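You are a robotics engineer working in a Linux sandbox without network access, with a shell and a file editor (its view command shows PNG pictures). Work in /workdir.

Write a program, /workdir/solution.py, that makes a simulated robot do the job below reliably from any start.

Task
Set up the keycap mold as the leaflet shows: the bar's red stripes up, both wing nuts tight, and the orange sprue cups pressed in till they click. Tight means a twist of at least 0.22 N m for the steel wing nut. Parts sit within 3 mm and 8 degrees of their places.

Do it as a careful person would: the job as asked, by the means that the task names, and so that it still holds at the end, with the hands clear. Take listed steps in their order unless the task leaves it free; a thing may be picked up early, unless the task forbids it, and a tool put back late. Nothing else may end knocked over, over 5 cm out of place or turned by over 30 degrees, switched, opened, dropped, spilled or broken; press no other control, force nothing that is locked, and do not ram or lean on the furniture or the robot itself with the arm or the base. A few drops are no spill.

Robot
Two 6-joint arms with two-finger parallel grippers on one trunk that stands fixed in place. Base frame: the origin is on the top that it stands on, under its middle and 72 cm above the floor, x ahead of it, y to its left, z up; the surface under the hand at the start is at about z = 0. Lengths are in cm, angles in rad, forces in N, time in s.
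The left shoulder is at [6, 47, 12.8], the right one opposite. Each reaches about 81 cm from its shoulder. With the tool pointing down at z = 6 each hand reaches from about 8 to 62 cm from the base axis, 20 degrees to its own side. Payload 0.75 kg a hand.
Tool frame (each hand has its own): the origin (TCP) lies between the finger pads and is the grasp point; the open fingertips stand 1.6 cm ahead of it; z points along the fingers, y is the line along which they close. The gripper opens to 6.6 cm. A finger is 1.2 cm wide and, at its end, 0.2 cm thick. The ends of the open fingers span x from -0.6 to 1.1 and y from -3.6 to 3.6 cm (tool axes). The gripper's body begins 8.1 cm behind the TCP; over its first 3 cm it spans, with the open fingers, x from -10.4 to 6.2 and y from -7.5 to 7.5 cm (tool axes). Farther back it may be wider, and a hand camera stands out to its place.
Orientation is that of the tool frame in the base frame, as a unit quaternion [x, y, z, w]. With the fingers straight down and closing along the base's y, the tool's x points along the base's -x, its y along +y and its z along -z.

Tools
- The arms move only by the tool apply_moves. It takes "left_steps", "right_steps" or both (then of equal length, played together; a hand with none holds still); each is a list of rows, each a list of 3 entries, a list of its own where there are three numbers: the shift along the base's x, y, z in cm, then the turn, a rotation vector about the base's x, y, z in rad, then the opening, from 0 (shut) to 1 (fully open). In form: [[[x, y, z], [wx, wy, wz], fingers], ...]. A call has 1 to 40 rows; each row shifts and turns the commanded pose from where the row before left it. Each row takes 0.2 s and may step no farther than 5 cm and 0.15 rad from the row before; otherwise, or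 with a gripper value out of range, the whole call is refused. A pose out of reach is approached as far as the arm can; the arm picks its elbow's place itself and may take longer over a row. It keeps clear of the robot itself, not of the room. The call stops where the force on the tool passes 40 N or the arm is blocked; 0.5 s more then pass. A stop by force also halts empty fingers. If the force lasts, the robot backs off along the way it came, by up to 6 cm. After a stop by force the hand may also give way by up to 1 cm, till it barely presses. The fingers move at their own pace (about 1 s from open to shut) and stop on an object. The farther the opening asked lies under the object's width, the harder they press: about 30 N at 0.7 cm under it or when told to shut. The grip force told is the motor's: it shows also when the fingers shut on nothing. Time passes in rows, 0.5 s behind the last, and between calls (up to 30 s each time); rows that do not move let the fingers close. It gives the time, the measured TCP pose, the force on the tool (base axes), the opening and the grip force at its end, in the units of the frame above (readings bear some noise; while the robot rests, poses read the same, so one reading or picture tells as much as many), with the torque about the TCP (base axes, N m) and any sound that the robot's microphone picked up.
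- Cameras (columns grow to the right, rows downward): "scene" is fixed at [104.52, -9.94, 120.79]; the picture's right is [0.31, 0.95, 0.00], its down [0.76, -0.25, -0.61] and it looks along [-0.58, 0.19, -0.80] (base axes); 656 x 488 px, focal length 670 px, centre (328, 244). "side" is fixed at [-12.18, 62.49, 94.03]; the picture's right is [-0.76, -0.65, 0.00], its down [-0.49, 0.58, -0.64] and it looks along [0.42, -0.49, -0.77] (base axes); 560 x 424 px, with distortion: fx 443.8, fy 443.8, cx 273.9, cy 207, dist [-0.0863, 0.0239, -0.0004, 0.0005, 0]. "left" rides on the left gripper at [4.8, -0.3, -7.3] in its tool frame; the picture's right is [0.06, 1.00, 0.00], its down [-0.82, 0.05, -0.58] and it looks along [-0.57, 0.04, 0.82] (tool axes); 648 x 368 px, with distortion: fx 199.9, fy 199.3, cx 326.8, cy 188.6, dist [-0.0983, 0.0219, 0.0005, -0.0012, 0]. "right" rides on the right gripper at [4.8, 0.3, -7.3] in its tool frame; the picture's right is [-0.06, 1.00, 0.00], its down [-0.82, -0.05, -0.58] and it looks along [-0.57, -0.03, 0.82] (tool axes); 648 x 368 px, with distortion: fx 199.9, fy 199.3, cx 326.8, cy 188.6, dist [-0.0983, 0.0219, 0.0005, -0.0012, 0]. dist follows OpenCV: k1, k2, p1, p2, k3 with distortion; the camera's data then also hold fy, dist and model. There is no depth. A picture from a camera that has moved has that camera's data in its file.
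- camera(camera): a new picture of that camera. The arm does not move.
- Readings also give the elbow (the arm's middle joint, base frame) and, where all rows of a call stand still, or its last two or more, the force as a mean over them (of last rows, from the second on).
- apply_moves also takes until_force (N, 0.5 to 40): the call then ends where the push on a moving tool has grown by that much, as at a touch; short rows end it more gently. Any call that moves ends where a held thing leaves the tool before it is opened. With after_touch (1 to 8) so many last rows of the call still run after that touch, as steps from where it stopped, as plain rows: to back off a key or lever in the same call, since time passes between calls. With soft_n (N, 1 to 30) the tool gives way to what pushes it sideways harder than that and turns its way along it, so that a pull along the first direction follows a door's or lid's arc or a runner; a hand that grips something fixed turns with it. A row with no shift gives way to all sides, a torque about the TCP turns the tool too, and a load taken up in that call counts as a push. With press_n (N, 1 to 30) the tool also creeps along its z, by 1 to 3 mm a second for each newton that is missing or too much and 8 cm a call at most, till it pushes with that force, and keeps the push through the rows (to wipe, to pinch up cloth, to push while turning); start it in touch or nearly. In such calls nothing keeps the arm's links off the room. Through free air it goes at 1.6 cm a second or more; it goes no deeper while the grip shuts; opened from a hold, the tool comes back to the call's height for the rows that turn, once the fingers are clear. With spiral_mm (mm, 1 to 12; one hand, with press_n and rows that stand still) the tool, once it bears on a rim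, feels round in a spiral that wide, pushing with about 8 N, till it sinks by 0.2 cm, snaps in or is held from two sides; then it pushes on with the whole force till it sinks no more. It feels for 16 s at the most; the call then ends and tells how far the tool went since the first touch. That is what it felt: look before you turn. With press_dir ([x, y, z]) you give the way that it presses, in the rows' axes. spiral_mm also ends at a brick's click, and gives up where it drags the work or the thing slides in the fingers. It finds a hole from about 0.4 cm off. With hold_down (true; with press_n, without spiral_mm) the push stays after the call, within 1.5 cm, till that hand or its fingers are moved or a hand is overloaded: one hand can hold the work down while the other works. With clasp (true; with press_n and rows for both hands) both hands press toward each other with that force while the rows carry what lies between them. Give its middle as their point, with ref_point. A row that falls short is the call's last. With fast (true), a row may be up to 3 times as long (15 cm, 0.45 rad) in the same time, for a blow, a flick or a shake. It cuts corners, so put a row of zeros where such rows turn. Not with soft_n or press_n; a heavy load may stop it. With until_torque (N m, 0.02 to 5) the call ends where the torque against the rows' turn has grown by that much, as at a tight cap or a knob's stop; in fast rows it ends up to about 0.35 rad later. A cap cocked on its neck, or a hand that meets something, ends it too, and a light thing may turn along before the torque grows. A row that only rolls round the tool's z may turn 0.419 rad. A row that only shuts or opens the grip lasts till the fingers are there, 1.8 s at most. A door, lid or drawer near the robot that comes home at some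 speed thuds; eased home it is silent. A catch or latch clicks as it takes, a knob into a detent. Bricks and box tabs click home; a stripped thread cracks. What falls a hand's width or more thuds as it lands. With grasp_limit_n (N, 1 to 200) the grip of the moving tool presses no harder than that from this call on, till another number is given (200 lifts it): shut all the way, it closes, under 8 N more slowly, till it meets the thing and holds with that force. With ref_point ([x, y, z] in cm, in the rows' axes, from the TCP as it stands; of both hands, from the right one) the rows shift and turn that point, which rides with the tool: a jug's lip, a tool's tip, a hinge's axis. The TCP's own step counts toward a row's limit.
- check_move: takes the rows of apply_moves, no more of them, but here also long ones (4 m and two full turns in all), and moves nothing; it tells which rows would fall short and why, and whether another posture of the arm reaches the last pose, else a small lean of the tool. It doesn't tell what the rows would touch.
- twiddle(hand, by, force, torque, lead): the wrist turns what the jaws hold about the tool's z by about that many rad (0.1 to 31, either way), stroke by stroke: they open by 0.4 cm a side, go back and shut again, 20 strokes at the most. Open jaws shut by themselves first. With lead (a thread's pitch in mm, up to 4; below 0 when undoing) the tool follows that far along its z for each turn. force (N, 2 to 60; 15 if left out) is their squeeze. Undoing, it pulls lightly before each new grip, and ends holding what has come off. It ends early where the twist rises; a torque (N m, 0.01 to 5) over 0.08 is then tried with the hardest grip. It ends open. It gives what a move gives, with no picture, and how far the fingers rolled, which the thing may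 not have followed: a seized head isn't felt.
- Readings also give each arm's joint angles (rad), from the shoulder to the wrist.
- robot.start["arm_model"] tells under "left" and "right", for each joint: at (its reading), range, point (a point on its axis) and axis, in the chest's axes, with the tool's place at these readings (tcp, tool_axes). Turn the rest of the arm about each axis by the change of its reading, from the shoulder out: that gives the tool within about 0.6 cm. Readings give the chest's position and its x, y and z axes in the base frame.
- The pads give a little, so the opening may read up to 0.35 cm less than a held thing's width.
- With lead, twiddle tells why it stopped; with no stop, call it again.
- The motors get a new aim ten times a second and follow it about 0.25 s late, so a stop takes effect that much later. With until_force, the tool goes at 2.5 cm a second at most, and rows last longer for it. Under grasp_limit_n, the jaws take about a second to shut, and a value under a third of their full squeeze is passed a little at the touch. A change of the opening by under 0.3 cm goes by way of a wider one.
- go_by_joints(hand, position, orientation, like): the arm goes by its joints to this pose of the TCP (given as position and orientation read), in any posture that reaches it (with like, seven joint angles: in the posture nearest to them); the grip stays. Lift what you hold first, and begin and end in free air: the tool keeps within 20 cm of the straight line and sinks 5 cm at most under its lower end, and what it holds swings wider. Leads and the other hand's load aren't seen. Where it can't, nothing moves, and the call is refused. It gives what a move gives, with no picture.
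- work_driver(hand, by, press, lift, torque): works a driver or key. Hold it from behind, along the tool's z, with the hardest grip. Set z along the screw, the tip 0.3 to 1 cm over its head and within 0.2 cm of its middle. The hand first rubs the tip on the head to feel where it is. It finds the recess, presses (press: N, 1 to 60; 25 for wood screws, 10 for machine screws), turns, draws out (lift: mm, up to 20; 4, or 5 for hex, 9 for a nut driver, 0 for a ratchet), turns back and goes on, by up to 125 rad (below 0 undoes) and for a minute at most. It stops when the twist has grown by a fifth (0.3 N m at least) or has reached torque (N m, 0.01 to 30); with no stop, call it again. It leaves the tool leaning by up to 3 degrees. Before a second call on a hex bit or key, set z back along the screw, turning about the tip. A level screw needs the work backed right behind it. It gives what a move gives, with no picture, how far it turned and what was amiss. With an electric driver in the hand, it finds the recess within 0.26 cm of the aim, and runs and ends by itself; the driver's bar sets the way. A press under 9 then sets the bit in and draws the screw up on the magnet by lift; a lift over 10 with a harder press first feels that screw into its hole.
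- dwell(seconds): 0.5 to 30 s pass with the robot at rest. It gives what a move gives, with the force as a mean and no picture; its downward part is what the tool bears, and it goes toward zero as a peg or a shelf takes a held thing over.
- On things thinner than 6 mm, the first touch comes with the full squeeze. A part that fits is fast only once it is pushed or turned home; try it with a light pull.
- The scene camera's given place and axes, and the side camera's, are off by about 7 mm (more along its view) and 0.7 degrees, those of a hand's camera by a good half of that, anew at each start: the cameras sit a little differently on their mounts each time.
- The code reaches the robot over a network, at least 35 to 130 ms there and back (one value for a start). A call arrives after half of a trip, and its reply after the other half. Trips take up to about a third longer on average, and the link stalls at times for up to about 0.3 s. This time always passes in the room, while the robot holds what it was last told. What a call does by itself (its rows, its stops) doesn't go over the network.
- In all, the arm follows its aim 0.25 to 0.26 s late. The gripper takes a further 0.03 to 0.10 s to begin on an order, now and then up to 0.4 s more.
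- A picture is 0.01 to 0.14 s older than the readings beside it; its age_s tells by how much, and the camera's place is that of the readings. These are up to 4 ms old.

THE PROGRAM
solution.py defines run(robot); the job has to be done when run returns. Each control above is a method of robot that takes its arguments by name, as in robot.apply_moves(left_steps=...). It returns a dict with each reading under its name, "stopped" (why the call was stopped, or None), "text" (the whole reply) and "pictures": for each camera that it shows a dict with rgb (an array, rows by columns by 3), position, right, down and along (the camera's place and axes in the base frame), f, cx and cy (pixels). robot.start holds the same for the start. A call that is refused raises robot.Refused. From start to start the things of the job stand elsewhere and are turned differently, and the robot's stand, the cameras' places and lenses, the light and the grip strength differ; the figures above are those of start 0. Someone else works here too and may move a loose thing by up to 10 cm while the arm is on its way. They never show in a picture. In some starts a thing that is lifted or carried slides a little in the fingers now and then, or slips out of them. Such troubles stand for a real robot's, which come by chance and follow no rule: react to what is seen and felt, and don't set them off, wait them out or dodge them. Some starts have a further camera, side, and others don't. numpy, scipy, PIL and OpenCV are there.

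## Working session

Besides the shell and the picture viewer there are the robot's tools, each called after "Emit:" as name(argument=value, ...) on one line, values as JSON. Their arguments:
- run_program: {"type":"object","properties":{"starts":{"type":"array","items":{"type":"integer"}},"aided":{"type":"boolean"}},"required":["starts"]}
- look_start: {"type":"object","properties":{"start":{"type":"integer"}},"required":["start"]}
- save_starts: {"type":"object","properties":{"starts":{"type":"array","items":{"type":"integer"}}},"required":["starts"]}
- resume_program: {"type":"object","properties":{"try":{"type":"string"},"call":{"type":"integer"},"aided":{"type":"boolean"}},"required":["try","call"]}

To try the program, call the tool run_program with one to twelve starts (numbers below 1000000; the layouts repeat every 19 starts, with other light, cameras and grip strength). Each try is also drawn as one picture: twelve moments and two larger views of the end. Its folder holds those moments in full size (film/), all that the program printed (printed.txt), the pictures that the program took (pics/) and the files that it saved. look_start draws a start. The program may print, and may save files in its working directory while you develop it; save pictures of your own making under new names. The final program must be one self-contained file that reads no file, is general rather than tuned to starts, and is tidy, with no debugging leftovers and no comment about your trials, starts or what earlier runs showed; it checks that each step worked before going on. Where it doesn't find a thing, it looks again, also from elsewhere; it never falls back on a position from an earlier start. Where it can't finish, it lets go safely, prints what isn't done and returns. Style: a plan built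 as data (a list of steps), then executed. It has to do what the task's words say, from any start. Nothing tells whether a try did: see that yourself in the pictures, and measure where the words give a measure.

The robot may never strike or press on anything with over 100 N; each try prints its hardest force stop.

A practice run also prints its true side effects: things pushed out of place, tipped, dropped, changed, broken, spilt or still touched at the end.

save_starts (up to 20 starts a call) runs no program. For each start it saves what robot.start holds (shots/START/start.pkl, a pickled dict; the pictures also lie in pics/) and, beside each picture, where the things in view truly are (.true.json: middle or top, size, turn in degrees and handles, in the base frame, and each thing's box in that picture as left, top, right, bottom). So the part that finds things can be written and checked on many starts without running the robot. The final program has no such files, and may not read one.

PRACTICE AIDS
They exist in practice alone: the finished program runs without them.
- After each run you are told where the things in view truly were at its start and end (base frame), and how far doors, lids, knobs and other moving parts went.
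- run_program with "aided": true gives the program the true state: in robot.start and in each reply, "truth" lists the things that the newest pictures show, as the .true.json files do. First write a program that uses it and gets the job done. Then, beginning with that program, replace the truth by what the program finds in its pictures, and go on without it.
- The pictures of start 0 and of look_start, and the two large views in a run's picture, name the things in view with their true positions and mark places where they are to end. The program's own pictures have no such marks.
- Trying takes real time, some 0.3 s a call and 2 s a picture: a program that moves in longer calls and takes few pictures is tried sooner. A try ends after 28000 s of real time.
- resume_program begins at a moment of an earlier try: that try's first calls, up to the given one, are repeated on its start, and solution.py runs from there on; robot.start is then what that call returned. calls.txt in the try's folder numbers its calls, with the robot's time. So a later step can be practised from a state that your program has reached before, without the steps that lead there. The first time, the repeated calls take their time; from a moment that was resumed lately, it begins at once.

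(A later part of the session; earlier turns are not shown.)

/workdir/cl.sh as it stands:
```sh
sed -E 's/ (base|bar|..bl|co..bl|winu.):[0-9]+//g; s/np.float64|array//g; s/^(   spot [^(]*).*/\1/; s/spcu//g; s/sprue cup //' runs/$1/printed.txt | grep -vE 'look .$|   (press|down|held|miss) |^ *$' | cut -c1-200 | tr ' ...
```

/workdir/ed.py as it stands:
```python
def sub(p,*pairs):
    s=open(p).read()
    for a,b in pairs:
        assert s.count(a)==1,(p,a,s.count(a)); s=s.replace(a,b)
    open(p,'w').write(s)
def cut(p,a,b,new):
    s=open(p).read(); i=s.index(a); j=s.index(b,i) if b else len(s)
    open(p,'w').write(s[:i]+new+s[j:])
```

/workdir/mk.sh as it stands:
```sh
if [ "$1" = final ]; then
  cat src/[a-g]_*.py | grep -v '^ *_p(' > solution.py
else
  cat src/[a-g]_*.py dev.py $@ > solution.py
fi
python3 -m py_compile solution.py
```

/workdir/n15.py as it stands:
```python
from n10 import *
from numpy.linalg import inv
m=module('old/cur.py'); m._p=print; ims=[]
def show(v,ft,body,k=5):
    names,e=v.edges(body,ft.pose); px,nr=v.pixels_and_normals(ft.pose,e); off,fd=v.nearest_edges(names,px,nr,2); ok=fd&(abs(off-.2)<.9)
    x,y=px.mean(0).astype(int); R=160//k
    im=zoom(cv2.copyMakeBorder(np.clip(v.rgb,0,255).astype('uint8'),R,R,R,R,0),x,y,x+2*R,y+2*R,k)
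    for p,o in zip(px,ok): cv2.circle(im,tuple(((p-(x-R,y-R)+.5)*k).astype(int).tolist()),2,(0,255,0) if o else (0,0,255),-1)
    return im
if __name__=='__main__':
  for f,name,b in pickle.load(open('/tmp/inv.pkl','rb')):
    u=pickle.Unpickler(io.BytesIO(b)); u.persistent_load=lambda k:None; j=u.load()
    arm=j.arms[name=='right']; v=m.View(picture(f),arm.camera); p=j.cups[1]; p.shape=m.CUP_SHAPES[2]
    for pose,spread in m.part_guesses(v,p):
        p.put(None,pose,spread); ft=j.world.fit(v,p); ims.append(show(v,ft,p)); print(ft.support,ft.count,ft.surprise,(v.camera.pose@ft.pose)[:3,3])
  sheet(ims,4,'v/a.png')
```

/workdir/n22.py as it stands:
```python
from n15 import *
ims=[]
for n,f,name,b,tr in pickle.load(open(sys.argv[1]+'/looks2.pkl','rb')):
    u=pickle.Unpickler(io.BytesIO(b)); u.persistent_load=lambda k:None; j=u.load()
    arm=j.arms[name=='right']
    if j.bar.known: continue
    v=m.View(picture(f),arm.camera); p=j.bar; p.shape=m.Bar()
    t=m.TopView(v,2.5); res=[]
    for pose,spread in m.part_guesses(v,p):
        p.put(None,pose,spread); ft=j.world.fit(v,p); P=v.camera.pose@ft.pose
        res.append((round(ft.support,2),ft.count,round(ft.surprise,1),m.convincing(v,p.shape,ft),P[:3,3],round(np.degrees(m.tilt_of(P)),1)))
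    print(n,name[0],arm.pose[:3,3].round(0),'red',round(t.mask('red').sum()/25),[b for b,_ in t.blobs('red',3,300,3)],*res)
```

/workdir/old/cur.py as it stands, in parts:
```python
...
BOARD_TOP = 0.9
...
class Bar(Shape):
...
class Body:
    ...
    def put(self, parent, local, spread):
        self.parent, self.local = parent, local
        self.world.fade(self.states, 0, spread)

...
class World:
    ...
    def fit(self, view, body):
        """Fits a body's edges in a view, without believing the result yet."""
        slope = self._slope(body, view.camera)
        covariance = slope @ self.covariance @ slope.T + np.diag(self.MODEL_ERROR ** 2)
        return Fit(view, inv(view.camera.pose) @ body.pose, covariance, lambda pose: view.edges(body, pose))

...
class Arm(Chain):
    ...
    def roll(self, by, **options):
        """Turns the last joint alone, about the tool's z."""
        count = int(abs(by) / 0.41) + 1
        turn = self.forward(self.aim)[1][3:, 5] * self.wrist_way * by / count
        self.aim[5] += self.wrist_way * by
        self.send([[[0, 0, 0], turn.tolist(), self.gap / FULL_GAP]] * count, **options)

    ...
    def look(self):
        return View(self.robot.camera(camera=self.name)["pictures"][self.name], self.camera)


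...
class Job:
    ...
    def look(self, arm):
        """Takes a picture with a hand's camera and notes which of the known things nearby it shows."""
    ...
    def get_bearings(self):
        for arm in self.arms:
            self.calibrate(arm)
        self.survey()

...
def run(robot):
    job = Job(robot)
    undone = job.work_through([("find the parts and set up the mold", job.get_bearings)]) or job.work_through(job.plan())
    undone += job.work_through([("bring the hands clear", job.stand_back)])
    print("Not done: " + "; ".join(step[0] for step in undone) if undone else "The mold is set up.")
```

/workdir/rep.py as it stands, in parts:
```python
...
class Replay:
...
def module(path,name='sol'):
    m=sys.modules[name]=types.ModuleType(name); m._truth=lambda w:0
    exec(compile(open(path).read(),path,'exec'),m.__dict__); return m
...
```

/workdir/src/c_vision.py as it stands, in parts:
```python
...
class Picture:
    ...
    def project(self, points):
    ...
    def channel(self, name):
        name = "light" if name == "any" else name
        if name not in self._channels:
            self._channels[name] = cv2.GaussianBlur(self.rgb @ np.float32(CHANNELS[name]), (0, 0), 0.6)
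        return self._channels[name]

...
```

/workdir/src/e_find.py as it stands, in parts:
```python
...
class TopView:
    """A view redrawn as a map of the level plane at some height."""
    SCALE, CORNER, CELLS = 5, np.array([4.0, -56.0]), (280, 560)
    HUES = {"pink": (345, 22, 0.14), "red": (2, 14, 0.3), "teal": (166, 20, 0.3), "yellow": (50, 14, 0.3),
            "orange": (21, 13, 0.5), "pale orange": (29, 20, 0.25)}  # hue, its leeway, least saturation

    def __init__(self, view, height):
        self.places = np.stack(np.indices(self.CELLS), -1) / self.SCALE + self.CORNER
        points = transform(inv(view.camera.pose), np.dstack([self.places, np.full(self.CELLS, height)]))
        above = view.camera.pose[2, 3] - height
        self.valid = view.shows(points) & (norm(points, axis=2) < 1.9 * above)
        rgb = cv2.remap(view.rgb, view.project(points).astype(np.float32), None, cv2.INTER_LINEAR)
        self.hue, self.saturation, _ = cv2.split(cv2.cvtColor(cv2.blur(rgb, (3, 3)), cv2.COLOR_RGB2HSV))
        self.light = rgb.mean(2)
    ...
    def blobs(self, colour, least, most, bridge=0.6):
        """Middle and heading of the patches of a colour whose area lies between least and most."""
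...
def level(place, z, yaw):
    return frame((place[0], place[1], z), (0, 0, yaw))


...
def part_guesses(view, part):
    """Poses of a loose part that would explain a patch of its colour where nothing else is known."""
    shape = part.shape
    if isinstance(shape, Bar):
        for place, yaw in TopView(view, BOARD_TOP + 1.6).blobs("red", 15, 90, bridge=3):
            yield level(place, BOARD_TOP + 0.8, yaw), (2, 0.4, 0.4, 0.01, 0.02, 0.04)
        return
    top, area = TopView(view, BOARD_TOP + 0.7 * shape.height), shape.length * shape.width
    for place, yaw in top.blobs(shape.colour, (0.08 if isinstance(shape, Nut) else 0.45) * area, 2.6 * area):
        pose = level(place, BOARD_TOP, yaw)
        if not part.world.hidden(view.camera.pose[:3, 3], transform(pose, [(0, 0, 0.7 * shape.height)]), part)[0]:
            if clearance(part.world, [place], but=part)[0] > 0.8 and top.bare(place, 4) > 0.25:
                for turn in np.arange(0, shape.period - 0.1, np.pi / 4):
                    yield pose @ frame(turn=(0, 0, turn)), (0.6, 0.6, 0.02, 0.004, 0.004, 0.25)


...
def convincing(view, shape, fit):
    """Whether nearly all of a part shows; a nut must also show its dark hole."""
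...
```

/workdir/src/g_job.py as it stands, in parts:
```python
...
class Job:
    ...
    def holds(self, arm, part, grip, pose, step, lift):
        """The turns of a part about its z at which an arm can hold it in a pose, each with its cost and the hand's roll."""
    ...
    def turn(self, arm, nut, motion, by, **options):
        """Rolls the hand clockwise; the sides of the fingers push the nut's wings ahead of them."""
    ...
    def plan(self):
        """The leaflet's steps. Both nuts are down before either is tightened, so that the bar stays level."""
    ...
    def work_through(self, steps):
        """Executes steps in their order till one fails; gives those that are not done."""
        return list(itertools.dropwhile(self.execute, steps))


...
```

View /workdir/v/a.png

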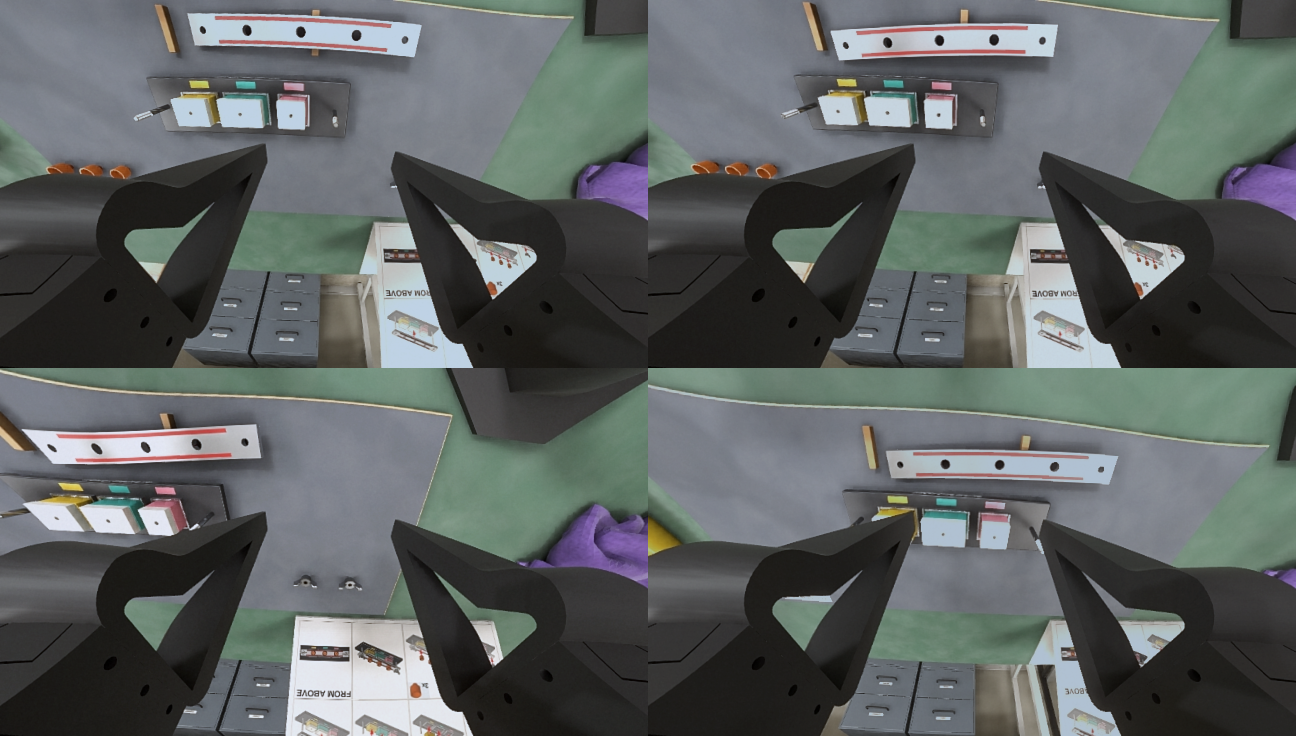

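```bash
cd /workdir && python3 - <<'E'
from ed import *
sub('src/e_find.py',
('''    HUES = {"pink": (345, 22, 0.14), "red": (2, 14, 0.3), "teal": (166, 20, 0.3), "yellow": (50, 14, 0.3),
            "orange": (21, 13, 0.5), "pale orange": (29, 20, 0.25)}  # hue, its leeway, least saturation
''','''    HUES = {"pink": (345, 22, 0.14), "teal": (166, 20, 0.3), "yellow": (50, 14, 0.3),  # hue, leeway, least saturation
            "red": (2, 14, 0.25), "pale red": (357, 20, 0.12), "orange": (21, 13, 0.5), "pale orange": (29, 20, 0.25)}
'''),
('''        for place, yaw in TopView(view, BOARD_TOP + 1.6).blobs("red", 15, 90, bridge=3):
            yield level(place, BOARD_TOP + 0.8, yaw), (2, 0.4, 0.4, 0.01, 0.02, 0.04)
''','''        top = TopView(view, BOARD_TOP + 1.5)
        for colour in ("red", "pale red"):
            for place, yaw in top.blobs(colour, 15, 90, bridge=3):
                yield level(place, BOARD_TOP + 0.7, yaw), (2, 0.4, 0.5, 0.01, 0.035, 0.04)
'''))
E
cat src/[a-g]_*.py > old/cur.py; python3 n22.py runs/036_start47 | sed 's/np.float64//g; s/array//g' | cut -c1-260
cat > n24.py <<'E'
from n15 import *
from multiprocessing import Pool
old=module('old/s036.py','old')
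def one(run):
    r=Replay(run); old._p=m._p=lambda *a,**k:0
    if len(r.log)<10: return ''
    j=old.Job(r); look=old.Job.look; res=[]
    def l2(s,arm):
        v=look(s,arm); W=s.world; cov=W.covariance.copy(); p=s.bar; keep=p.local,p.shape; out=''
        for mod in (old,m):
            p.shape=mod.Bar(); p.local=None; best='-'
            for pose,spread in mod.part_guesses(v,p):
                p.put(None,pose,spread); ft=W.fit(v,p); at=(v.camera.pose@ft.pose)[:3,3]
                if mod.convincing(v,p.shape,ft): best+='%d'%(100*ft.support)+('' if np.linalg.norm(at[:2]-(18.7,1.5))<1.2 else 'WRONG')+','
            out+=best+' '
        p.local,p.shape=keep; W.covariance=cov; res.append(out); return v
    old.Job.look=l2
    try: j.get_bearings(); e=''
    except Exception as x: e=repr(x)
    old.Job.look=look; return '%s %s %s %s'%(run[-2:],r.n,e,' | '.join(res))
for l in Pool(4).imap(one,sys.argv[1:]): print(l,flush=True)
E
nproc; time OMP_NUM_THREADS=1 python3 n24.py runs/030_* runs/027_*
```

```text
16 l [25. 12. 21.] red 3 [([55.87, 29.45])] ((1.0), 260, (2.1), True, ([18.09,  8.49,  1.72]), (4.1)) ((0.31), 113, (2.5), False, ([56.54, 33.64,  2.28]), (1.2))
18 r [ 25. -12.  21.] red 4 [] ((1.0), 172, (3.2), False, ([18.08,  8.57,  1.74]), (3.9))
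20 l [34. 26. 17.] red 6 [([55.16, 28.78])] ((0.3), 222, (4.4), False, ([54.4 , 32.83,  2.43]), (3.6))
22 r [ 34. -26.  17.] red 2 []
24 l [21. 27. 17.] red 20 [([18.07,  9.03]), ([26.44,  8.12])] ((1.0), 258, (2.1), True, ([18.05,  8.5 ,  1.81]), (4.0)) ((1.0), 260, (2.1), True, ([18.05,  8.5 ,  1.8 ]), (4.0)) ((0.22), 73, (3.5), False, ([30.42,  8.61,  2.06]), (2.2))
34 l [25. 12. 21.] red 13 [([19.15,  7.34]), ([55.87, 30.27])] ((1.0), 260, (1.9), True, ([18.95,  7.48,  1.74]), (3.7)) ((1.0), 260, (1.9), True, ([18.95,  7.48,  1.74]), (3.7)) ((0.3), 108, (2.7), False, ([55.68, 34.23,  1.25]), (1.4))
36 r [ 25. -12.  21.] red 5 [] ((1.0), 225, (1.9), True, ([18.96,  7.5 ,  1.71]), (3.7))
38 l [34. 26. 17.] red 6 [([55.14, 28.72])] ((0.29), 216, (5.2), False, ([56.54, 34.14,  0.75]), (3.0))
40 r [ 34. -26.  17.] red 2 []
42 l [21. 27. 17.] red 18 [([18.97,  8.09]), ([26.36,  8.27])] ((1.0), 260, (1.9), True, ([18.95,  7.46,  1.77]), (3.8)) ((1.0), 260, (4.3), True, ([18.95,  7.46,  1.77]), (3.8))
44 r [ 21. -27.  17.] red 4 [([18.88,  3.63]), ([ 37.3 , -33.09]), ([ 37.24, -27.9 ]), ([ 37.32, -22.52])] ((1.0), 106, (4.3), False, ([18.97,  7.36,  1.77]), (3.4)) ((0.03), 201, (1.7), False, ([ 37.68, -24.96,   1.79]), (0.3))
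46 l [36.  8. 18.] red 0 []
49 r [36. -8. 18.] red 2 [([ 37.28, -29.3 ])] ((0.14), 194, (2.6), False, ([ 37.43, -32.31,   1.45]), (0.9))
52 l [20.  5. 18.] red 0 [] ((1.0), 260, (2.1), True, ([18.94,  7.46,  1.75]), (3.9))
55 r [20. -5. 18.] red 0 [] ((1.0), 260, (1.9), True, ([18.99,  7.49,  1.67]), (3.8))
58 l [40. 36. 20.] red 2 [([53.54, 28.55])]
60 r [ 40. -36.  20.] red 1 []
62 l [26. 40. 20.] red 18 [([19.78, 11.28]), ([26.18,  7.87]), ([55.72, 26.85]), ([56.8 , 50.36])] ((0.14), 71, (3.3), False, ([19.06,  7.86,  1.5 ]), (0.1)) ((0.34), 194, (2.6), False, ([55.93, 28.82,  2.24]), (4.1))
64 r [ 26. -40.  20.] red 0 []
68 l [25. 12. 21.] red 8 [([19.09,  5.8 ]), ([55.83, 30.08])] ((1.0), 260, (2.2), True, ([18.99,  7.44,  1.68]), (3.7)) ((1.0), 260, (1.9), True, ([18.99,  7.45,  1.67]), (3.7)) ((0.22), 114, (2.2), False, ([55.64, 33.89,  1.46]), (0.2))
70 r [ 25. -12.  21.] red 7 [([17.86,  7.45])] ((1.0), 220, (2.1), True, ([18.98,  7.55,  1.63]), (3.8))
72 l [34. 26. 17.] red 6 [([55.13, 28.85])] ((0.32), 221, (4.0), False, ([54.55, 32.93,  2.24]), (3.2))
74 r [ 34. -26.  17.] red 2 []
76 l [21. 27. 17.] red 20 [([18.94,  8.01]), ([26.07,  8.07])] ((1.0), 260, (1.9), True, ([18.97,  7.42,  1.71]), (3.6)) ((1.0), 260, (4.3), True, ([18.97,  7.43,  1.72]), (3.6))
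2
42 12  -100, -100,100,  | -100, -100,100,  | - -  | - - 
43 12  -100, -100,100,  | - -100,100,  | - -  | - - 

45 12  -100, -100,100,  | -100, -100,100,  | - -  | - - 
46 18  -100, -100,100,  | -100, -100,100,  | - -  | - -  | - -  | - -  | - - 
47 12  -100, -100,100,  | - -100,100,  | - -  | - - 
48 12  -100, -100,100,  | -100, -100,100,  | - -  | - - 
49 12  -100, -100,100,  | -100, -100,100,  | - -  | - - 
50 12  -100, -100,100,  | -100, -100,100,  | - -  | - - 
51 14  -100, -100,100,  | - -100,  | - -  | - -  | - - 
52 12  -100, -100,100,  | -100, -100,100,  | - -  | - - 
53 13  -100, -100,100,  | -100, -100,100,  | - -  | - - 
36 12  -100, -100,100,  | -100, -100,100,  | - -  | - - 
37 12  - -100,100,  | -100, -100,100,  | - -  | - - 
38 12  -100, -100,100,  | - -100,100,  | - -  | - - 
39 12  -100, -100,100,  | -100, -100,100,  | - -  | - - 
40 12  -100, -100,100,  | - -100,100,  | - -  | - - 
41 12  -100, -100,100,  | - -100,100,  | - -  | - - 
real	1m19.152s
user	2m31.927s
sys	0m1.367s
```

```bash
cd /workdir && cat src/[a-g]_*.py | grep -v '^ *_p(' | awk 'length>120 {print length": "$0}'; sh tro.sh 030; cat tro.sh
```

```text
121:         return cv2.remap(self.channel("light"), self.project(points)[None].astype(np.float32), None, cv2.INTER_LINEAR)[0]
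127:             if attempt == tries or (norm(miss * (1, 1, 0.25)) < tolerance and abs(turn[2]) < leeway and norm(turn[:2]) < 0.03):
124:         """The turns of a part about its z at which an arm can hold it in a pose, each with its cost and the hand's roll."""
123:             for first, last in itertools.product(ends and self.holds(arm, part, grip, origin, part.shape.period, 5), ends):
121:     undone = job.work_through([("find the parts and set up the mold", job.get_bearings)]) or job.work_through(job.plan())
## runs/030_start42: 631 'snap'}|650 'snap'}|673 'snap'}|The mold is set up.|
## runs/030_start43: the core for the yellow block is not where it was|621 'snap'}|644 'snap'}|666 'snap'}|The mold is set up.|
## runs/030_start44: 5 the right arm refused a move: 1.0015151515151517 is not a number from 0 to 1|the left arm refused a move: 1.0015151515151517 is not a number from 0 to 1|4 the right arm refused a move: 1.0015151515151517 is not a number from 0 to 1|Not done: find the parts and set up the mold; bring the hands clear|
## runs/030_start45: the wing nut 1 is not where it was|661 'snap'}|683 'snap'}|702 'snap'}|The mold is set up.|
## runs/030_start46: 647 'snap'}|672 'snap'}|694 'snap'}|The mold is set up.|
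## runs/030_start47: 604 'snap'}|630 'snap'}|657 'snap'}|The mold is set up.|
## runs/030_start48: 617 'snap'}|638 'snap'}|659 'snap'}|The mold is set up.|
## runs/030_start49: 635 'snap'}|663 'snap'}|691 'snap'}|The mold is set up.|
## runs/030_start50: the teal block is not where it was|625 'snap'}|644 'snap'}|666 'snap'}|The mold is set up.|
## runs/030_start51: the core for the yellow block is not where it was|654 'snap'}|671 'snap'}|688 'snap'}|The mold is set up.|
## runs/030_start52: 602 'snap'}|621 'snap'}|646 'snap'}|The mold is set up.|
## runs/030_start53: 614 'snap'}|644 'snap'}|661 'snap'}|The mold is set up.|
for d in runs/$1_start*; do echo "## $d: $(grep -h 'Trying to\|Not done\|is set up\|LOST\|heard\|Error\|Trouble:' $d/printed.txt | sed 's/; the commanded pose.*//; s/Trying to [^:]*: //; s/   >> //; s/ apply_moves {.heard.://; s/<run_path>.//' | cut -c1-170 | uniq -c | sed 's/^ *1 //; s/^ *//' | tr '\n' '|')"; done
```

```bash
cd /workdir && for s in 43 45 50 51; do echo "#### $s"; grep -B4 -A7 'not where it was' runs/030_start$s/printed.txt | cut -c1-200; done
```

```text
#### 43
   left [ 0.064 -0.038 -0.103 -0.001 -0.013  0.008] -0.1
== STEP put in the core for the yellow block call 94
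   pick core for the yellow block right 0.0
   [96 t125] look r base:96 yebl:86 coyebl:10! cotebl:92 spcu1:100
Trying to put in the core for the yellow block: the core for the yellow block is not where it was
   [100 t132] look l base:100 bar:100 copibl:100
   pick core for the yellow block right 0.0
   [102 t137] look r base:97 bar:100 yebl:76 coyebl:100 cotebl:98 spcu1:97
   [104 t139] look r base:86 bar:100 yebl:77 coyebl:100 cotebl:76
   miss [ 0.07 -0.01 -0.08] [ 0.1 -0.1  0.3]
   [108 t146] look r base:100 bar:100 copibl:93 coyebl:84 cotebl:89
   held [ 0.03 -0.    0.05 -0.   -0.03  0.01]
#### 45
   [166 t209] look l base:97 bar:94 winu1:80
   [170 t214] look l base:100 bar:100 winu1:71
   pick wing nut 1 right 0.0
   [173 t222] look r base:91 bar:100 winu1:0!
Trying to put in the wing nut 1: the wing nut 1 is not where it was
   [177 t229] look l base:100 bar:100
   pick wing nut 1 right 0.0
   [180 t237] look r base:98 bar:100 winu1:87
   [182 t239] look r base:100 bar:96 winu1:71
   miss [-0.07 -0.2  -0.11] [-0.4  0.1 -0.1]
   [184 t240] look r base:100 bar:100 winu1:67
   miss [-0.03 -0.03 -0.07] [ 0.1 -0.1 -0.1]
#### 50
   [12 t23] look r base:89 copibl:100
== STEP put in the teal block call 12
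   pick teal block left 0.0
   [14 t27] look l base:93 bar:99 pibl:100 yebl:100 tebl:0! winu2:70
Trying to put in the teal block: the teal block is not where it was
   [18 t34] look l base:100 bar:100
   [20 t36] look r base:100 bar:100
   [22 t38] look l base:87 yebl:98 winu1:78 winu2:71
   pick teal block left 0.0
   [24 t42] look l base:86 yebl:100 tebl:93 winu1:88 winu2:68
   [26 t44] look l base:80 yebl:100 tebl:100 winu1:89 winu2:58
   miss [ 0.02  0.03 -0.08] [ 0.1 -0.1  0. ]
#### 51
   left [ 0.    -0.055 -0.009  0.001 -0.004 -0.002] -0.01
== STEP put in the core for the yellow block call 129
   pick core for the yellow block right 0.0
   [131 t168] look r base:86 bar:97 yebl:60 coyebl:0! cotebl:87 spcu1:100
Trying to put in the core for the yellow block: the core for the yellow block is not where it was
   [135 t175] look l base:100 bar:100
   pick core for the yellow block right 0.0
   [137 t180] look r base:91 bar:100 yebl:47! coyebl:100 spcu1:90
   [139 t182] look r base:81 bar:98 yebl:58! coyebl:97
   miss [-0.11  0.01 -0.13] [-0.1  0.3 -0. ]
   [143 t190] look r base:94 bar:100 copibl:93 coyebl:76 cotebl:95
   held [-0.08 -0.01  0.16 -0.01 -0.01 -0.  ]
```

```bash
cd /workdir && python3 - <<'E'
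from ed import *
sub('src/c_vision.py',
('''        return cv2.remap(self.channel("light"), self.project(points)[None].astype(np.float32), None, cv2.INTER_LINEAR)[0]
''','''        pixels = self.project(points)[None].astype(np.float32)
        return cv2.remap(self.channel("light"), pixels, None, cv2.INTER_LINEAR)[0]
'''))
sub('src/g_job.py',
('''            if attempt == tries or (norm(miss * (1, 1, 0.25)) < tolerance and abs(turn[2]) < leeway and norm(turn[:2]) < 0.03):
''','''            aligned = abs(turn[2]) < leeway and norm(turn[:2]) < 0.03
            if attempt == tries or (aligned and norm(miss * (1, 1, 0.25)) < tolerance):
'''),
('''        """The turns of a part about its z at which an arm can hold it in a pose, each with its cost and the hand's roll."""
''','''        """The turns of a part about its z at which an arm can hold it in a pose, with cost and the hand's roll."""
'''),
('''            for first, last in itertools.product(ends and self.holds(arm, part, grip, origin, part.shape.period, 5), ends):
''','''            starts = self.holds(arm, part, grip, origin, part.shape.period, 5) if ends else []
            for first, last in itertools.product(starts, ends):
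'''),
('''    undone = job.work_through([("find the parts and set up the mold", job.get_bearings)]) or job.work_through(job.plan())
''','''    undone = job.work_through([("find the parts and set up the mold", job.get_bearings)])
    undone = undone or job.work_through(job.plan())
'''))
E
cat src/[a-g]_*.py | grep -v '^ *_p(' | awk 'length>120 {print length": "$0}'; cat src/[a-g]_*.py > old/s037.py; cp old/s037.py old/cur.py; sh mk.sh
```

```text
(no output)
```

Emit:
run_program(starts=[54,55,56,57,58,59,60,61,62,63,64,65])

```text
start 54: the program ran to its end; ended at 780 s after 680 calls; force stops 0; side effects: none; picture: runs/037_start54/film.png
truly, at the start (base frame, cm): pink mold block middle [22.2, 20.5, 2.0], turned -86.0 degrees; small mold core middle [29.7, -25.5, 1.7], turned -93.0 degrees; teal mold block middle [26.2, 29.0, 2.0], turned -89.0 degrees; large mold core middle [21.7, -18.5, 1.7], turned -89.0 degrees; yellow mold block middle [30.2, 22.5, 2.0], turned -87.0 degrees; medium mold core middle [29.2, -17.5, 1.7], turned -91.0 degrees; mold clamp bar middle [18.7, 1.5, 2.3], turned -90.0 degrees; steel wing nut middle [38.2, 24.5, 1.9], turned -90.0 degrees; steel wing nut middle [38.2, 31.5, 1.9], turned -90.0 degrees; sprue cup middle [38.2, -22.5, 2.0], turned -90.0 degrees; sprue cup middle [38.2, -27.8, 2.0], turned -90.0 degrees; sprue cup middle [38.2, -33.1, 2.0], turned -90.0 degrees; mold clamp base middle [27.2, 1.5, 4.3], turned -90.0 degrees; keycap mold board middle [30.7, 1.5, 1.0], turned -90.0 degrees; yellow tray middle [27.2, -50.5, 1.5], turned -90.0 degrees; keycap mold leaflet middle [58.2, 43.5, 13.3], turned -90.0 degrees
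truly, at the end (base frame, cm): pink mold block middle [27.2, 7.5, 3.2], turned -90.0 degrees; small mold core middle [27.2, 7.5, 4.5], turned -90.0 degrees; teal mold block middle [27.3, 1.6, 3.2], turned -90.0 degrees; large mold core middle [27.3, 1.6, 4.5], turned -90.0 degrees; yellow mold block middle [27.2, -4.5, 3.2], turned -90.0 degrees; medium mold core middle [27.2, -4.6, 4.5], turned -90.0 degrees; mold clamp bar middle [27.2, 1.4, 5.7], turned -90.0 degrees; steel wing nut middle [27.2, -9.7, 7.0], turned -160.0 degrees; steel wing nut middle [27.3, 12.7, 7.0], turned 116.0 degrees; sprue cup middle [27.2, 7.4, 6.5], turned -15.0 degrees; sprue cup middle [27.2, 1.4, 6.5], turned -116.0 degrees; sprue cup middle [27.2, -4.6, 6.5], turned -83.0 degrees; yellow tray middle [27.2, -50.5, 1.5], turned -90.0 degrees; keycap mold leaflet middle [58.2, 43.5, 13.3], turned -90.0 degrees; mold clamp base middle [27.2, 1.5, 4.3], turned -90.0 degrees; keycap mold board middle [30.7, 1.5, 1.0], turned -90.0 degrees
                                                                                                                                                                                                                                                                                                                                                                                                                                                                                                                                                                                                                                                                                                                                                                                                                                                                                                                                                                                                                                                                                                                                                                                                                                                                                                                                                                                                                  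                                                                                                                                                                                                                                                                                                                                                                                                                                                                                                                                                                                                                                                                                                                                                                                                                                                                                                                                                                                                                                                                                                                                                                        real 1715

start 55: the program ran to its end; ended at 752 s after 667 calls; force stops 0; side effects: none; picture: runs/037_start55/film.png
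truly, at the start (base frame, cm): pink mold block middle [22.2, 20.5, 2.0], turned -86.0 degrees; small mold core middle [29.7, -25.5, 1.7], turned -93.0 degrees; teal mold block middle [26.2, 29.0, 2.0], turned -89.0 degrees; large mold core middle [21.7, -18.5, 1.7], turned -89.0 degrees; yellow mold block middle [30.2, 22.5, 2.0], turned -87.0 degrees; medium mold core middle [29.2, -17.5, 1.7], turned -91.0 degrees; mold clamp bar middle [18.7, 1.5, 2.3], turned -90.0 degrees; steel wing nut middle [38.2, 24.5, 1.9], turned -90.0 degrees; steel wing nut middle [38.2, 31.5, 1.9], turned -90.0 degrees; sprue cup middle [38.2, -22.5, 2.0], turned -90.0 degrees; sprue cup middle [38.2, -27.8, 2.0], turned -90.0 degrees; sprue cup middle [38.2, -33.1, 2.0], turned -90.0 degrees; mold clamp base middle [27.2, 1.5, 4.3], turned -90.0 degrees; keycap mold board middle [30.7, 1.5, 1.0], turned -90.0 degrees; yellow tray middle [27.2, -50.5, 1.5], turned -90.0 degrees; keycap mold leaflet middle [58.2, 43.5, 13.3], turned -90.0 degrees
truly, at the end (base frame, cm): pink mold block middle [27.2, 7.5, 3.2], turned -90.0 degrees; small mold core middle [27.2, 7.5, 4.5], turned -90.0 degrees; teal mold block middle [27.2, 1.5, 3.2], turned -90.0 degrees; large mold core middle [27.2, 1.5, 4.5], turned -90.0 degrees; yellow mold block middle [27.2, -4.4, 3.2], turned -90.0 degrees; medium mold core middle [27.2, -4.4, 4.5], turned -90.0 degrees; mold clamp bar middle [27.2, 1.5, 5.7], turned -90.0 degrees; steel wing nut middle [27.2, -9.7, 7.0], turned -171.0 degrees; steel wing nut middle [27.3, 12.7, 7.0], turned 123.0 degrees; sprue cup middle [27.2, -4.5, 6.5], turned -112.0 degrees; sprue cup middle [27.2, 7.5, 6.5], turned -17.0 degrees; sprue cup middle [27.2, 1.5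, 6.5], turned -117.0 degrees; yellow tray middle [27.2, -50.5, 1.5], turned -90.0 degrees; keycap mold leaflet middle [58.2, 43.5, 13.3], turned -90.0 degrees; mold clamp base middle [27.2, 1.5, 4.3], turned -90.0 degrees; keycap mold board middle [30.7, 1.5, 1.0], turned -90.0 degrees
                                                                                                                                                                                                                                                                                                                                                                                                                                                                                                                                                                                                                                                                                                                                                                                                                                                                                                                                                                                                                                                                                                                                                                                                                                                                                                                                                                                                                                                                                                                                                                                                                                                                                                                                                                                                                                                                                                                                                                                                                                                                                                                                                                                                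                                                                                                                                                                                                                                                                                                                                                                                          real 1625

start 56: the program ran to its end; ended at 760 s after 664 calls; force stops 0; side effects: none; picture: runs/037_start56/film.png
truly, at the start (base frame, cm): pink mold block middle [22.2, 20.5, 2.0], turned -86.0 degrees; small mold core middle [29.7, -25.5, 1.7], turned -93.0 degrees; teal mold block middle [26.2, 29.0, 2.0], turned -89.0 degrees; large mold core middle [21.7, -18.5, 1.7], turned -89.0 degrees; yellow mold block middle [30.2, 22.5, 2.0], turned -87.0 degrees; medium mold core middle [29.2, -17.5, 1.7], turned -91.0 degrees; mold clamp bar middle [18.7, 1.5, 2.3], turned -90.0 degrees; steel wing nut middle [38.2, 24.5, 1.9], turned -90.0 degrees; steel wing nut middle [38.2, 31.5, 1.9], turned -90.0 degrees; sprue cup middle [38.2, -22.5, 2.0], turned -90.0 degrees; sprue cup middle [38.2, -27.8, 2.0], turned -90.0 degrees; sprue cup middle [38.2, -33.1, 2.0], turned -90.0 degrees; mold clamp base middle [27.2, 1.5, 4.3], turned -90.0 degrees; keycap mold board middle [30.7, 1.5, 1.0], turned -90.0 degrees; yellow tray middle [27.2, -50.5, 1.5], turned -90.0 degrees
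truly, at the end (base frame, cm): pink mold block middle [27.3, 7.5, 3.2], turned -90.0 degrees; small mold core middle [27.3, 7.5, 4.5], turned -90.0 degrees; teal mold block middle [27.2, 1.5, 3.2], turned -90.0 degrees; large mold core middle [27.2, 1.5, 4.5], turned -90.0 degrees; yellow mold block middle [27.1, -4.4, 3.2], turned -90.0 degrees; medium mold core middle [27.1, -4.5, 4.5], turned -90.0 degrees; mold clamp bar middle [27.1, 1.4, 5.7], turned -90.0 degrees; steel wing nut middle [27.2, -9.7, 7.0], turned -168.0 degrees; steel wing nut middle [27.3, 12.7, 7.0], turned 116.0 degrees; sprue cup middle [27.2, 7.4, 6.5], turned -76.0 degrees; sprue cup middle [27.1, 1.4, 6.5], turned -79.0 degrees; sprue cup middle [27.1, -4.6, 6.5], turned -104.0 degrees; yellow tray middle [27.2, -50.5, 1.5], turned -90.0 degrees; keycap mold leaflet middle [58.2, 43.5, 13.3], turned -90.0 degrees; mold clamp base middle [27.2, 1.5, 4.3], turned -90.0 degrees; keycap mold board middle [30.7, 1.5, 1.0], turned -90.0 degrees
                                                                                                                                                                                                                                                                                                                                                                                                                                                                                                                                                                                                                                                                                                                                                                                                                                                                                                                                                                                                                                                                                                                                                                                                                                                                                                                                                                                                                  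                                                                                                                                                                                                                                                                                                                                                                                                                                                                                                                                                                                                                                                                                                                                                                                                                                                                                                                                                                                                                                                                                                                                                                        real 1657

start 57: the program ran to its end; ended at 766 s after 636 calls; force stops 0; side effects: none; picture: runs/037_start57/film.png
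truly, at the start (base frame, cm): pink mold block middle [22.2, 20.5, 2.0], turned -86.0 degrees; small mold core middle [29.7, -25.5, 1.7], turned -93.0 degrees; teal mold block middle [26.2, 29.0, 2.0], turned -89.0 degrees; large mold core middle [21.7, -18.5, 1.7], turned -89.0 degrees; yellow mold block middle [30.2, 22.5, 2.0], turned -87.0 degrees; medium mold core middle [29.2, -17.5, 1.7], turned -91.0 degrees; mold clamp bar middle [18.7, 1.5, 2.3], turned -90.0 degrees; steel wing nut middle [38.2, 24.5, 1.9], turned -90.0 degrees; steel wing nut middle [38.2, 31.5, 1.9], turned -90.0 degrees; sprue cup middle [38.2, -22.5, 2.0], turned -90.0 degrees; sprue cup middle [38.2, -27.8, 2.0], turned -90.0 degrees; sprue cup middle [38.2, -33.1, 2.0], turned -90.0 degrees; mold clamp base middle [27.2, 1.5, 4.3], turned -90.0 degrees; keycap mold board middle [30.7, 1.5, 1.0], turned -90.0 degrees; keycap mold leaflet middle [58.6, 37.7, 13.3], turned -91.0 degrees; yellow tray middle [27.2, -50.5, 1.5], turned -90.0 degrees
truly, at the end (base frame, cm): pink mold block middle [27.2, 7.5, 3.2], turned -90.0 degrees; small mold core middle [27.2, 7.5, 4.5], turned -90.0 degrees; teal mold block middle [27.1, 1.5, 3.2], turned -90.0 degrees; large mold core middle [27.1, 1.5, 4.5], turned -90.0 degrees; yellow mold block middle [27.1, -4.4, 3.2], turned -90.0 degrees; medium mold core middle [27.1, -4.5, 4.5], turned -90.0 degrees; mold clamp bar middle [27.2, 1.5, 5.7], turned -90.0 degrees; steel wing nut middle [27.2, 12.7, 7.0], turned 121.0 degrees; steel wing nut middle [27.1, -9.7, 7.0], turned -167.0 degrees; sprue cup middle [27.2, -4.5, 6.5], turned -97.0 degrees; sprue cup middle [27.2, 7.5, 6.5], turned -20.0 degrees; sprue cup middle [27.2, 1.5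, 6.5], turned -94.0 degrees; yellow tray middle [27.2, -50.5, 1.5], turned -90.0 degrees; keycap mold leaflet middle [58.6, 37.7, 13.3], turned -91.0 degrees; mold clamp base middle [27.2, 1.5, 4.3], turned -90.0 degrees; keycap mold board middle [30.7, 1.5, 1.0], turned -90.0 degrees
                                                                                                                                                                                                                                                                                                                                                                                                                                                                                                                                                                                                                                                                                                                                                                                                                                                                                                                                                                                                                                                                                                                                                                                                                                                                                                                                                                                                                                                                                                                                                                                                                                                                                                                                                                                                                                                                                                                                                                                                                                                                                                                                                                                                 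                                                                                                                                                                                                                                                                                                                                                                                         real 1629

start 58: the program ran to its end; ended at 751 s after 661 calls; force stops 0; side effects: none; picture: runs/037_start58/film.png
truly, at the start (base frame, cm): pink mold block middle [22.2, 20.5, 2.0], turned -86.0 degrees; small mold core middle [29.7, -25.5, 1.7], turned -93.0 degrees; teal mold block middle [26.2, 29.0, 2.0], turned -89.0 degrees; large mold core middle [21.7, -18.5, 1.7], turned -89.0 degrees; yellow mold block middle [30.2, 22.5, 2.0], turned -87.0 degrees; medium mold core middle [29.2, -17.5, 1.7], turned -91.0 degrees; mold clamp bar middle [18.7, 1.5, 2.3], turned -90.0 degrees; steel wing nut middle [38.2, 24.5, 1.9], turned -90.0 degrees; steel wing nut middle [38.2, 31.5, 1.9], turned -90.0 degrees; sprue cup middle [38.2, -22.5, 2.0], turned -90.0 degrees; sprue cup middle [38.2, -27.8, 2.0], turned -90.0 degrees; sprue cup middle [38.2, -33.1, 2.0], turned -90.0 degrees; mold clamp base middle [27.2, 1.5, 4.3], turned -90.0 degrees; keycap mold board middle [30.7, 1.5, 1.0], turned -90.0 degrees; yellow tray middle [27.2, -50.5, 1.5], turned -90.0 degrees
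truly, at the end (base frame, cm): pink mold block middle [27.2, 7.5, 3.2], turned -90.0 degrees; small mold core middle [27.2, 7.5, 4.5], turned -90.0 degrees; teal mold block middle [27.2, 1.6, 3.2], turned -90.0 degrees; large mold core middle [27.2, 1.5, 4.5], turned -90.0 degrees; yellow mold block middle [27.2, -4.5, 3.2], turned -90.0 degrees; medium mold core middle [27.2, -4.5, 4.5], turned -90.0 degrees; mold clamp bar middle [27.2, 1.4, 5.7], turned -90.0 degrees; steel wing nut middle [27.2, -9.7, 7.0], turned -157.0 degrees; steel wing nut middle [27.2, 12.7, 7.0], turned 118.0 degrees; sprue cup middle [27.2, 7.4, 6.5], turned -32.0 degrees; sprue cup middle [27.2, 1.4, 6.5], turned -74.0 degrees; sprue cup middle [27.2, -4.6, 6.5], turned -98.0 degrees; yellow tray middle [27.2, -50.5, 1.5], turned -90.0 degrees; mold clamp base middle [27.2, 1.5, 4.3], turned -90.0 degrees; keycap mold leaflet middle [58.3, 49.4, 13.3], turned -91.0 degrees; keycap mold board middle [30.7, 1.5, 1.0], turned -90.0 degrees
                                                                                                                                                                                                                                                                                                                                                                                                                                                                                                                                                                                                                                                                                                                                                                                                                                                                                                                                                                                                                                                                                                                                                                                                                                                                                                                                                                                                                   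                                                                                                                                                                                                                                                                                                                                                                                                                                                                                                                                                                                                                                                                                                                                                                                                                                                                                                                                                                                                                                                                                                                                                                       real 1693

start 59: the program ran to its end; ended at 749 s after 665 calls; force stops 0; side effects: none; picture: runs/037_start59/film.png
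truly, at the start (base frame, cm): pink mold block middle [22.2, 20.5, 2.0], turned -86.0 degrees; small mold core middle [29.7, -25.5, 1.7], turned -93.0 degrees; teal mold block middle [26.2, 29.0, 2.0], turned -89.0 degrees; large mold core middle [21.7, -18.5, 1.7], turned -89.0 degrees; yellow mold block middle [30.2, 22.5, 2.0], turned -87.0 degrees; medium mold core middle [29.2, -17.5, 1.7], turned -91.0 degrees; mold clamp bar middle [18.7, 1.5, 2.3], turned -90.0 degrees; steel wing nut middle [38.2, 24.5, 1.9], turned -90.0 degrees; steel wing nut middle [38.2, 31.5, 1.9], turned -90.0 degrees; sprue cup middle [38.2, -22.5, 2.0], turned -90.0 degrees; sprue cup middle [38.2, -27.8, 2.0], turned -90.0 degrees; sprue cup middle [38.2, -33.1, 2.0], turned -90.0 degrees; mold clamp base middle [27.2, 1.5, 4.3], turned -90.0 degrees; keycap mold board middle [30.7, 1.5, 1.0], turned -90.0 degrees; keycap mold leaflet middle [58.7, 43.4, 13.3], turned -89.0 degrees; yellow tray middle [27.2, -50.5, 1.5], turned -90.0 degrees
truly, at the end (base frame, cm): pink mold block middle [27.2, 7.4, 3.2], turned -90.0 degrees; small mold core middle [27.2, 7.4, 4.5], turned -90.0 degrees; teal mold block middle [27.2, 1.5, 3.2], turned -90.0 degrees; large mold core middle [27.1, 1.5, 4.5], turned -90.0 degrees; yellow mold block middle [27.2, -4.5, 3.2], turned -90.0 degrees; medium mold core middle [27.2, -4.5, 4.5], turned -90.0 degrees; mold clamp bar middle [27.2, 1.4, 5.7], turned -90.0 degrees; steel wing nut middle [27.1, -9.7, 7.0], turned -103.0 degrees; steel wing nut middle [27.2, 12.7, 7.0], turned 116.0 degrees; sprue cup middle [27.2, 7.4, 6.5], turned -22.0 degrees; sprue cup middle [27.2, 1.4, 6.5], turned -112.0 degrees; sprue cup middle [27.2, -4.6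, 6.5], turned -96.0 degrees; yellow tray middle [27.2, -50.5, 1.5], turned -90.0 degrees; keycap mold leaflet middle [58.7, 43.4, 13.3], turned -89.0 degrees; mold clamp base middle [27.2, 1.5, 4.3], turned -90.0 degrees; keycap mold board middle [30.7, 1.5, 1.0], turned -90.0 degrees
                                                                                                                                                                                                                                                                                                                                                                                                                                                                                                                                                                                                                                                                                                                                                                                                                                                                                                                                                                                                                                                                                                                                                                                                                                                                                                                                                                                                                                                                                                                                                                                                                                                                                                                                                                                                                                                                                                                                                                                                                                                                                                                                                                                                 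                                                                                                                                                                                                                                                                                                                                                                                         real 1621

start 60: the program ran to its end; ended at 772 s after 675 calls; force stops 0; side effects: none; picture: runs/037_start60/film.png
truly, at the start (base frame, cm): pink mold block middle [22.2, 20.5, 2.0], turned -86.0 degrees; small mold core middle [29.7, -25.5, 1.7], turned -93.0 degrees; teal mold block middle [26.2, 29.0, 2.0], turned -89.0 degrees; large mold core middle [21.7, -18.5, 1.7], turned -89.0 degrees; yellow mold block middle [30.2, 22.5, 2.0], turned -87.0 degrees; medium mold core middle [29.2, -17.5, 1.7], turned -91.0 degrees; mold clamp bar middle [18.7, 1.5, 2.3], turned -90.0 degrees; steel wing nut middle [38.2, 24.5, 1.9], turned -90.0 degrees; steel wing nut middle [38.2, 31.5, 1.9], turned -90.0 degrees; sprue cup middle [38.2, -22.5, 2.0], turned -90.0 degrees; sprue cup middle [38.2, -27.8, 2.0], turned -90.0 degrees; sprue cup middle [38.2, -33.1, 2.0], turned -90.0 degrees; mold clamp base middle [27.2, 1.5, 4.3], turned -90.0 degrees; keycap mold board middle [30.7, 1.5, 1.0], turned -90.0 degrees; yellow tray middle [27.2, -50.5, 1.5], turned -90.0 degrees; keycap mold leaflet middle [58.8, 43.5, 13.3], turned -90.0 degrees
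truly, at the end (base frame, cm): pink mold block middle [27.2, 7.5, 3.2], turned -90.0 degrees; small mold core middle [27.2, 7.5, 4.5], turned -89.0 degrees; teal mold block middle [27.2, 1.5, 3.2], turned -90.0 degrees; large mold core middle [27.2, 1.6, 4.5], turned -90.0 degrees; yellow mold block middle [27.2, -4.5, 3.2], turned -90.0 degrees; medium mold core middle [27.2, -4.5, 4.5], turned -90.0 degrees; mold clamp bar middle [27.2, 1.4, 5.7], turned -90.0 degrees; steel wing nut middle [27.2, -9.7, 7.0], turned -176.0 degrees; steel wing nut middle [27.2, 12.7, 7.0], turned 122.0 degrees; sprue cup middle [27.2, 7.4, 6.5], turned -56.0 degrees; sprue cup middle [27.2, 1.4, 6.5], turned -73.0 degrees; sprue cup middle [27.2, -4.6, 6.5], turned -96.0 degrees; yellow tray middle [27.2, -50.5, 1.5], turned -90.0 degrees; keycap mold leaflet middle [58.8, 43.5, 13.3], turned -90.0 degrees; mold clamp base middle [27.2, 1.5, 4.3], turned -90.0 degrees; keycap mold board middle [30.7, 1.5, 1.0], turned -90.0 degrees
                                                                                                                                                                                                                                                                                                                                                                                                                                                                                                                                                                                                                                                                                                                                                                                                                                                                                                                                                                                                                                                                                                                                                                                                                                                                                                                                                                                                                   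                                                                                                                                                                                                                                                                                                                                                                                                                                                                                                                                                                                                                                                                                                                                                                                                                                                                                                                                                                                                                                                                                                                                                                       real 1785

start 61: the program ran to its end; ended at 818 s after 692 calls; force stops 0; side effects: none; picture: runs/037_start61/film.png
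truly, at the start (base frame, cm): pink mold block middle [22.2, 20.5, 2.0], turned -86.0 degrees; small mold core middle [29.7, -25.5, 1.7], turned -93.0 degrees; teal mold block middle [26.2, 29.0, 2.0], turned -89.0 degrees; large mold core middle [21.7, -18.5, 1.7], turned -89.0 degrees; yellow mold block middle [30.2, 22.5, 2.0], turned -87.0 degrees; medium mold core middle [29.2, -17.5, 1.7], turned -91.0 degrees; mold clamp bar middle [18.7, 1.5, 2.3], turned -90.0 degrees; steel wing nut middle [38.2, 24.5, 1.9], turned -90.0 degrees; steel wing nut middle [38.2, 31.5, 1.9], turned -90.0 degrees; sprue cup middle [38.2, -22.5, 2.0], turned -90.0 degrees; sprue cup middle [38.2, -27.8, 2.0], turned -90.0 degrees; sprue cup middle [38.2, -33.1, 2.0], turned -90.0 degrees; mold clamp base middle [27.2, 1.5, 4.3], turned -90.0 degrees; keycap mold board middle [30.7, 1.5, 1.0], turned -90.0 degrees; yellow tray middle [27.2, -50.5, 1.5], turned -90.0 degrees; keycap mold leaflet middle [58.6, 41.6, 13.3], turned -90.0 degrees
truly, at the end (base frame, cm): pink mold block middle [27.2, 7.5, 3.2], turned -90.0 degrees; small mold core middle [27.2, 7.5, 4.5], turned -90.0 degrees; teal mold block middle [27.2, 1.6, 3.2], turned -90.0 degrees; large mold core middle [27.1, 1.5, 4.5], turned -90.0 degrees; yellow mold block middle [27.2, -4.5, 3.2], turned -90.0 degrees; medium mold core middle [27.2, -4.5, 4.5], turned -90.0 degrees; mold clamp bar middle [27.1, 1.4, 5.7], turned -90.0 degrees; steel wing nut middle [27.2, -9.7, 7.0], turned -158.0 degrees; steel wing nut middle [27.3, 12.7, 7.0], turned 116.0 degrees; sprue cup middle [27.2, 7.4, 6.5], turned -18.0 degrees; sprue cup middle [27.1, 1.4, 6.5], turned -87.0 degrees; sprue cup middle [27.1, -4.6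, 6.5], turned -106.0 degrees; yellow tray middle [27.2, -50.5, 1.5], turned -90.0 degrees; keycap mold leaflet middle [58.6, 41.6, 13.3], turned -90.0 degrees; mold clamp base middle [27.2, 1.5, 4.3], turned -90.0 degrees; keycap mold board middle [30.7, 1.5, 1.0], turned -90.0 degrees
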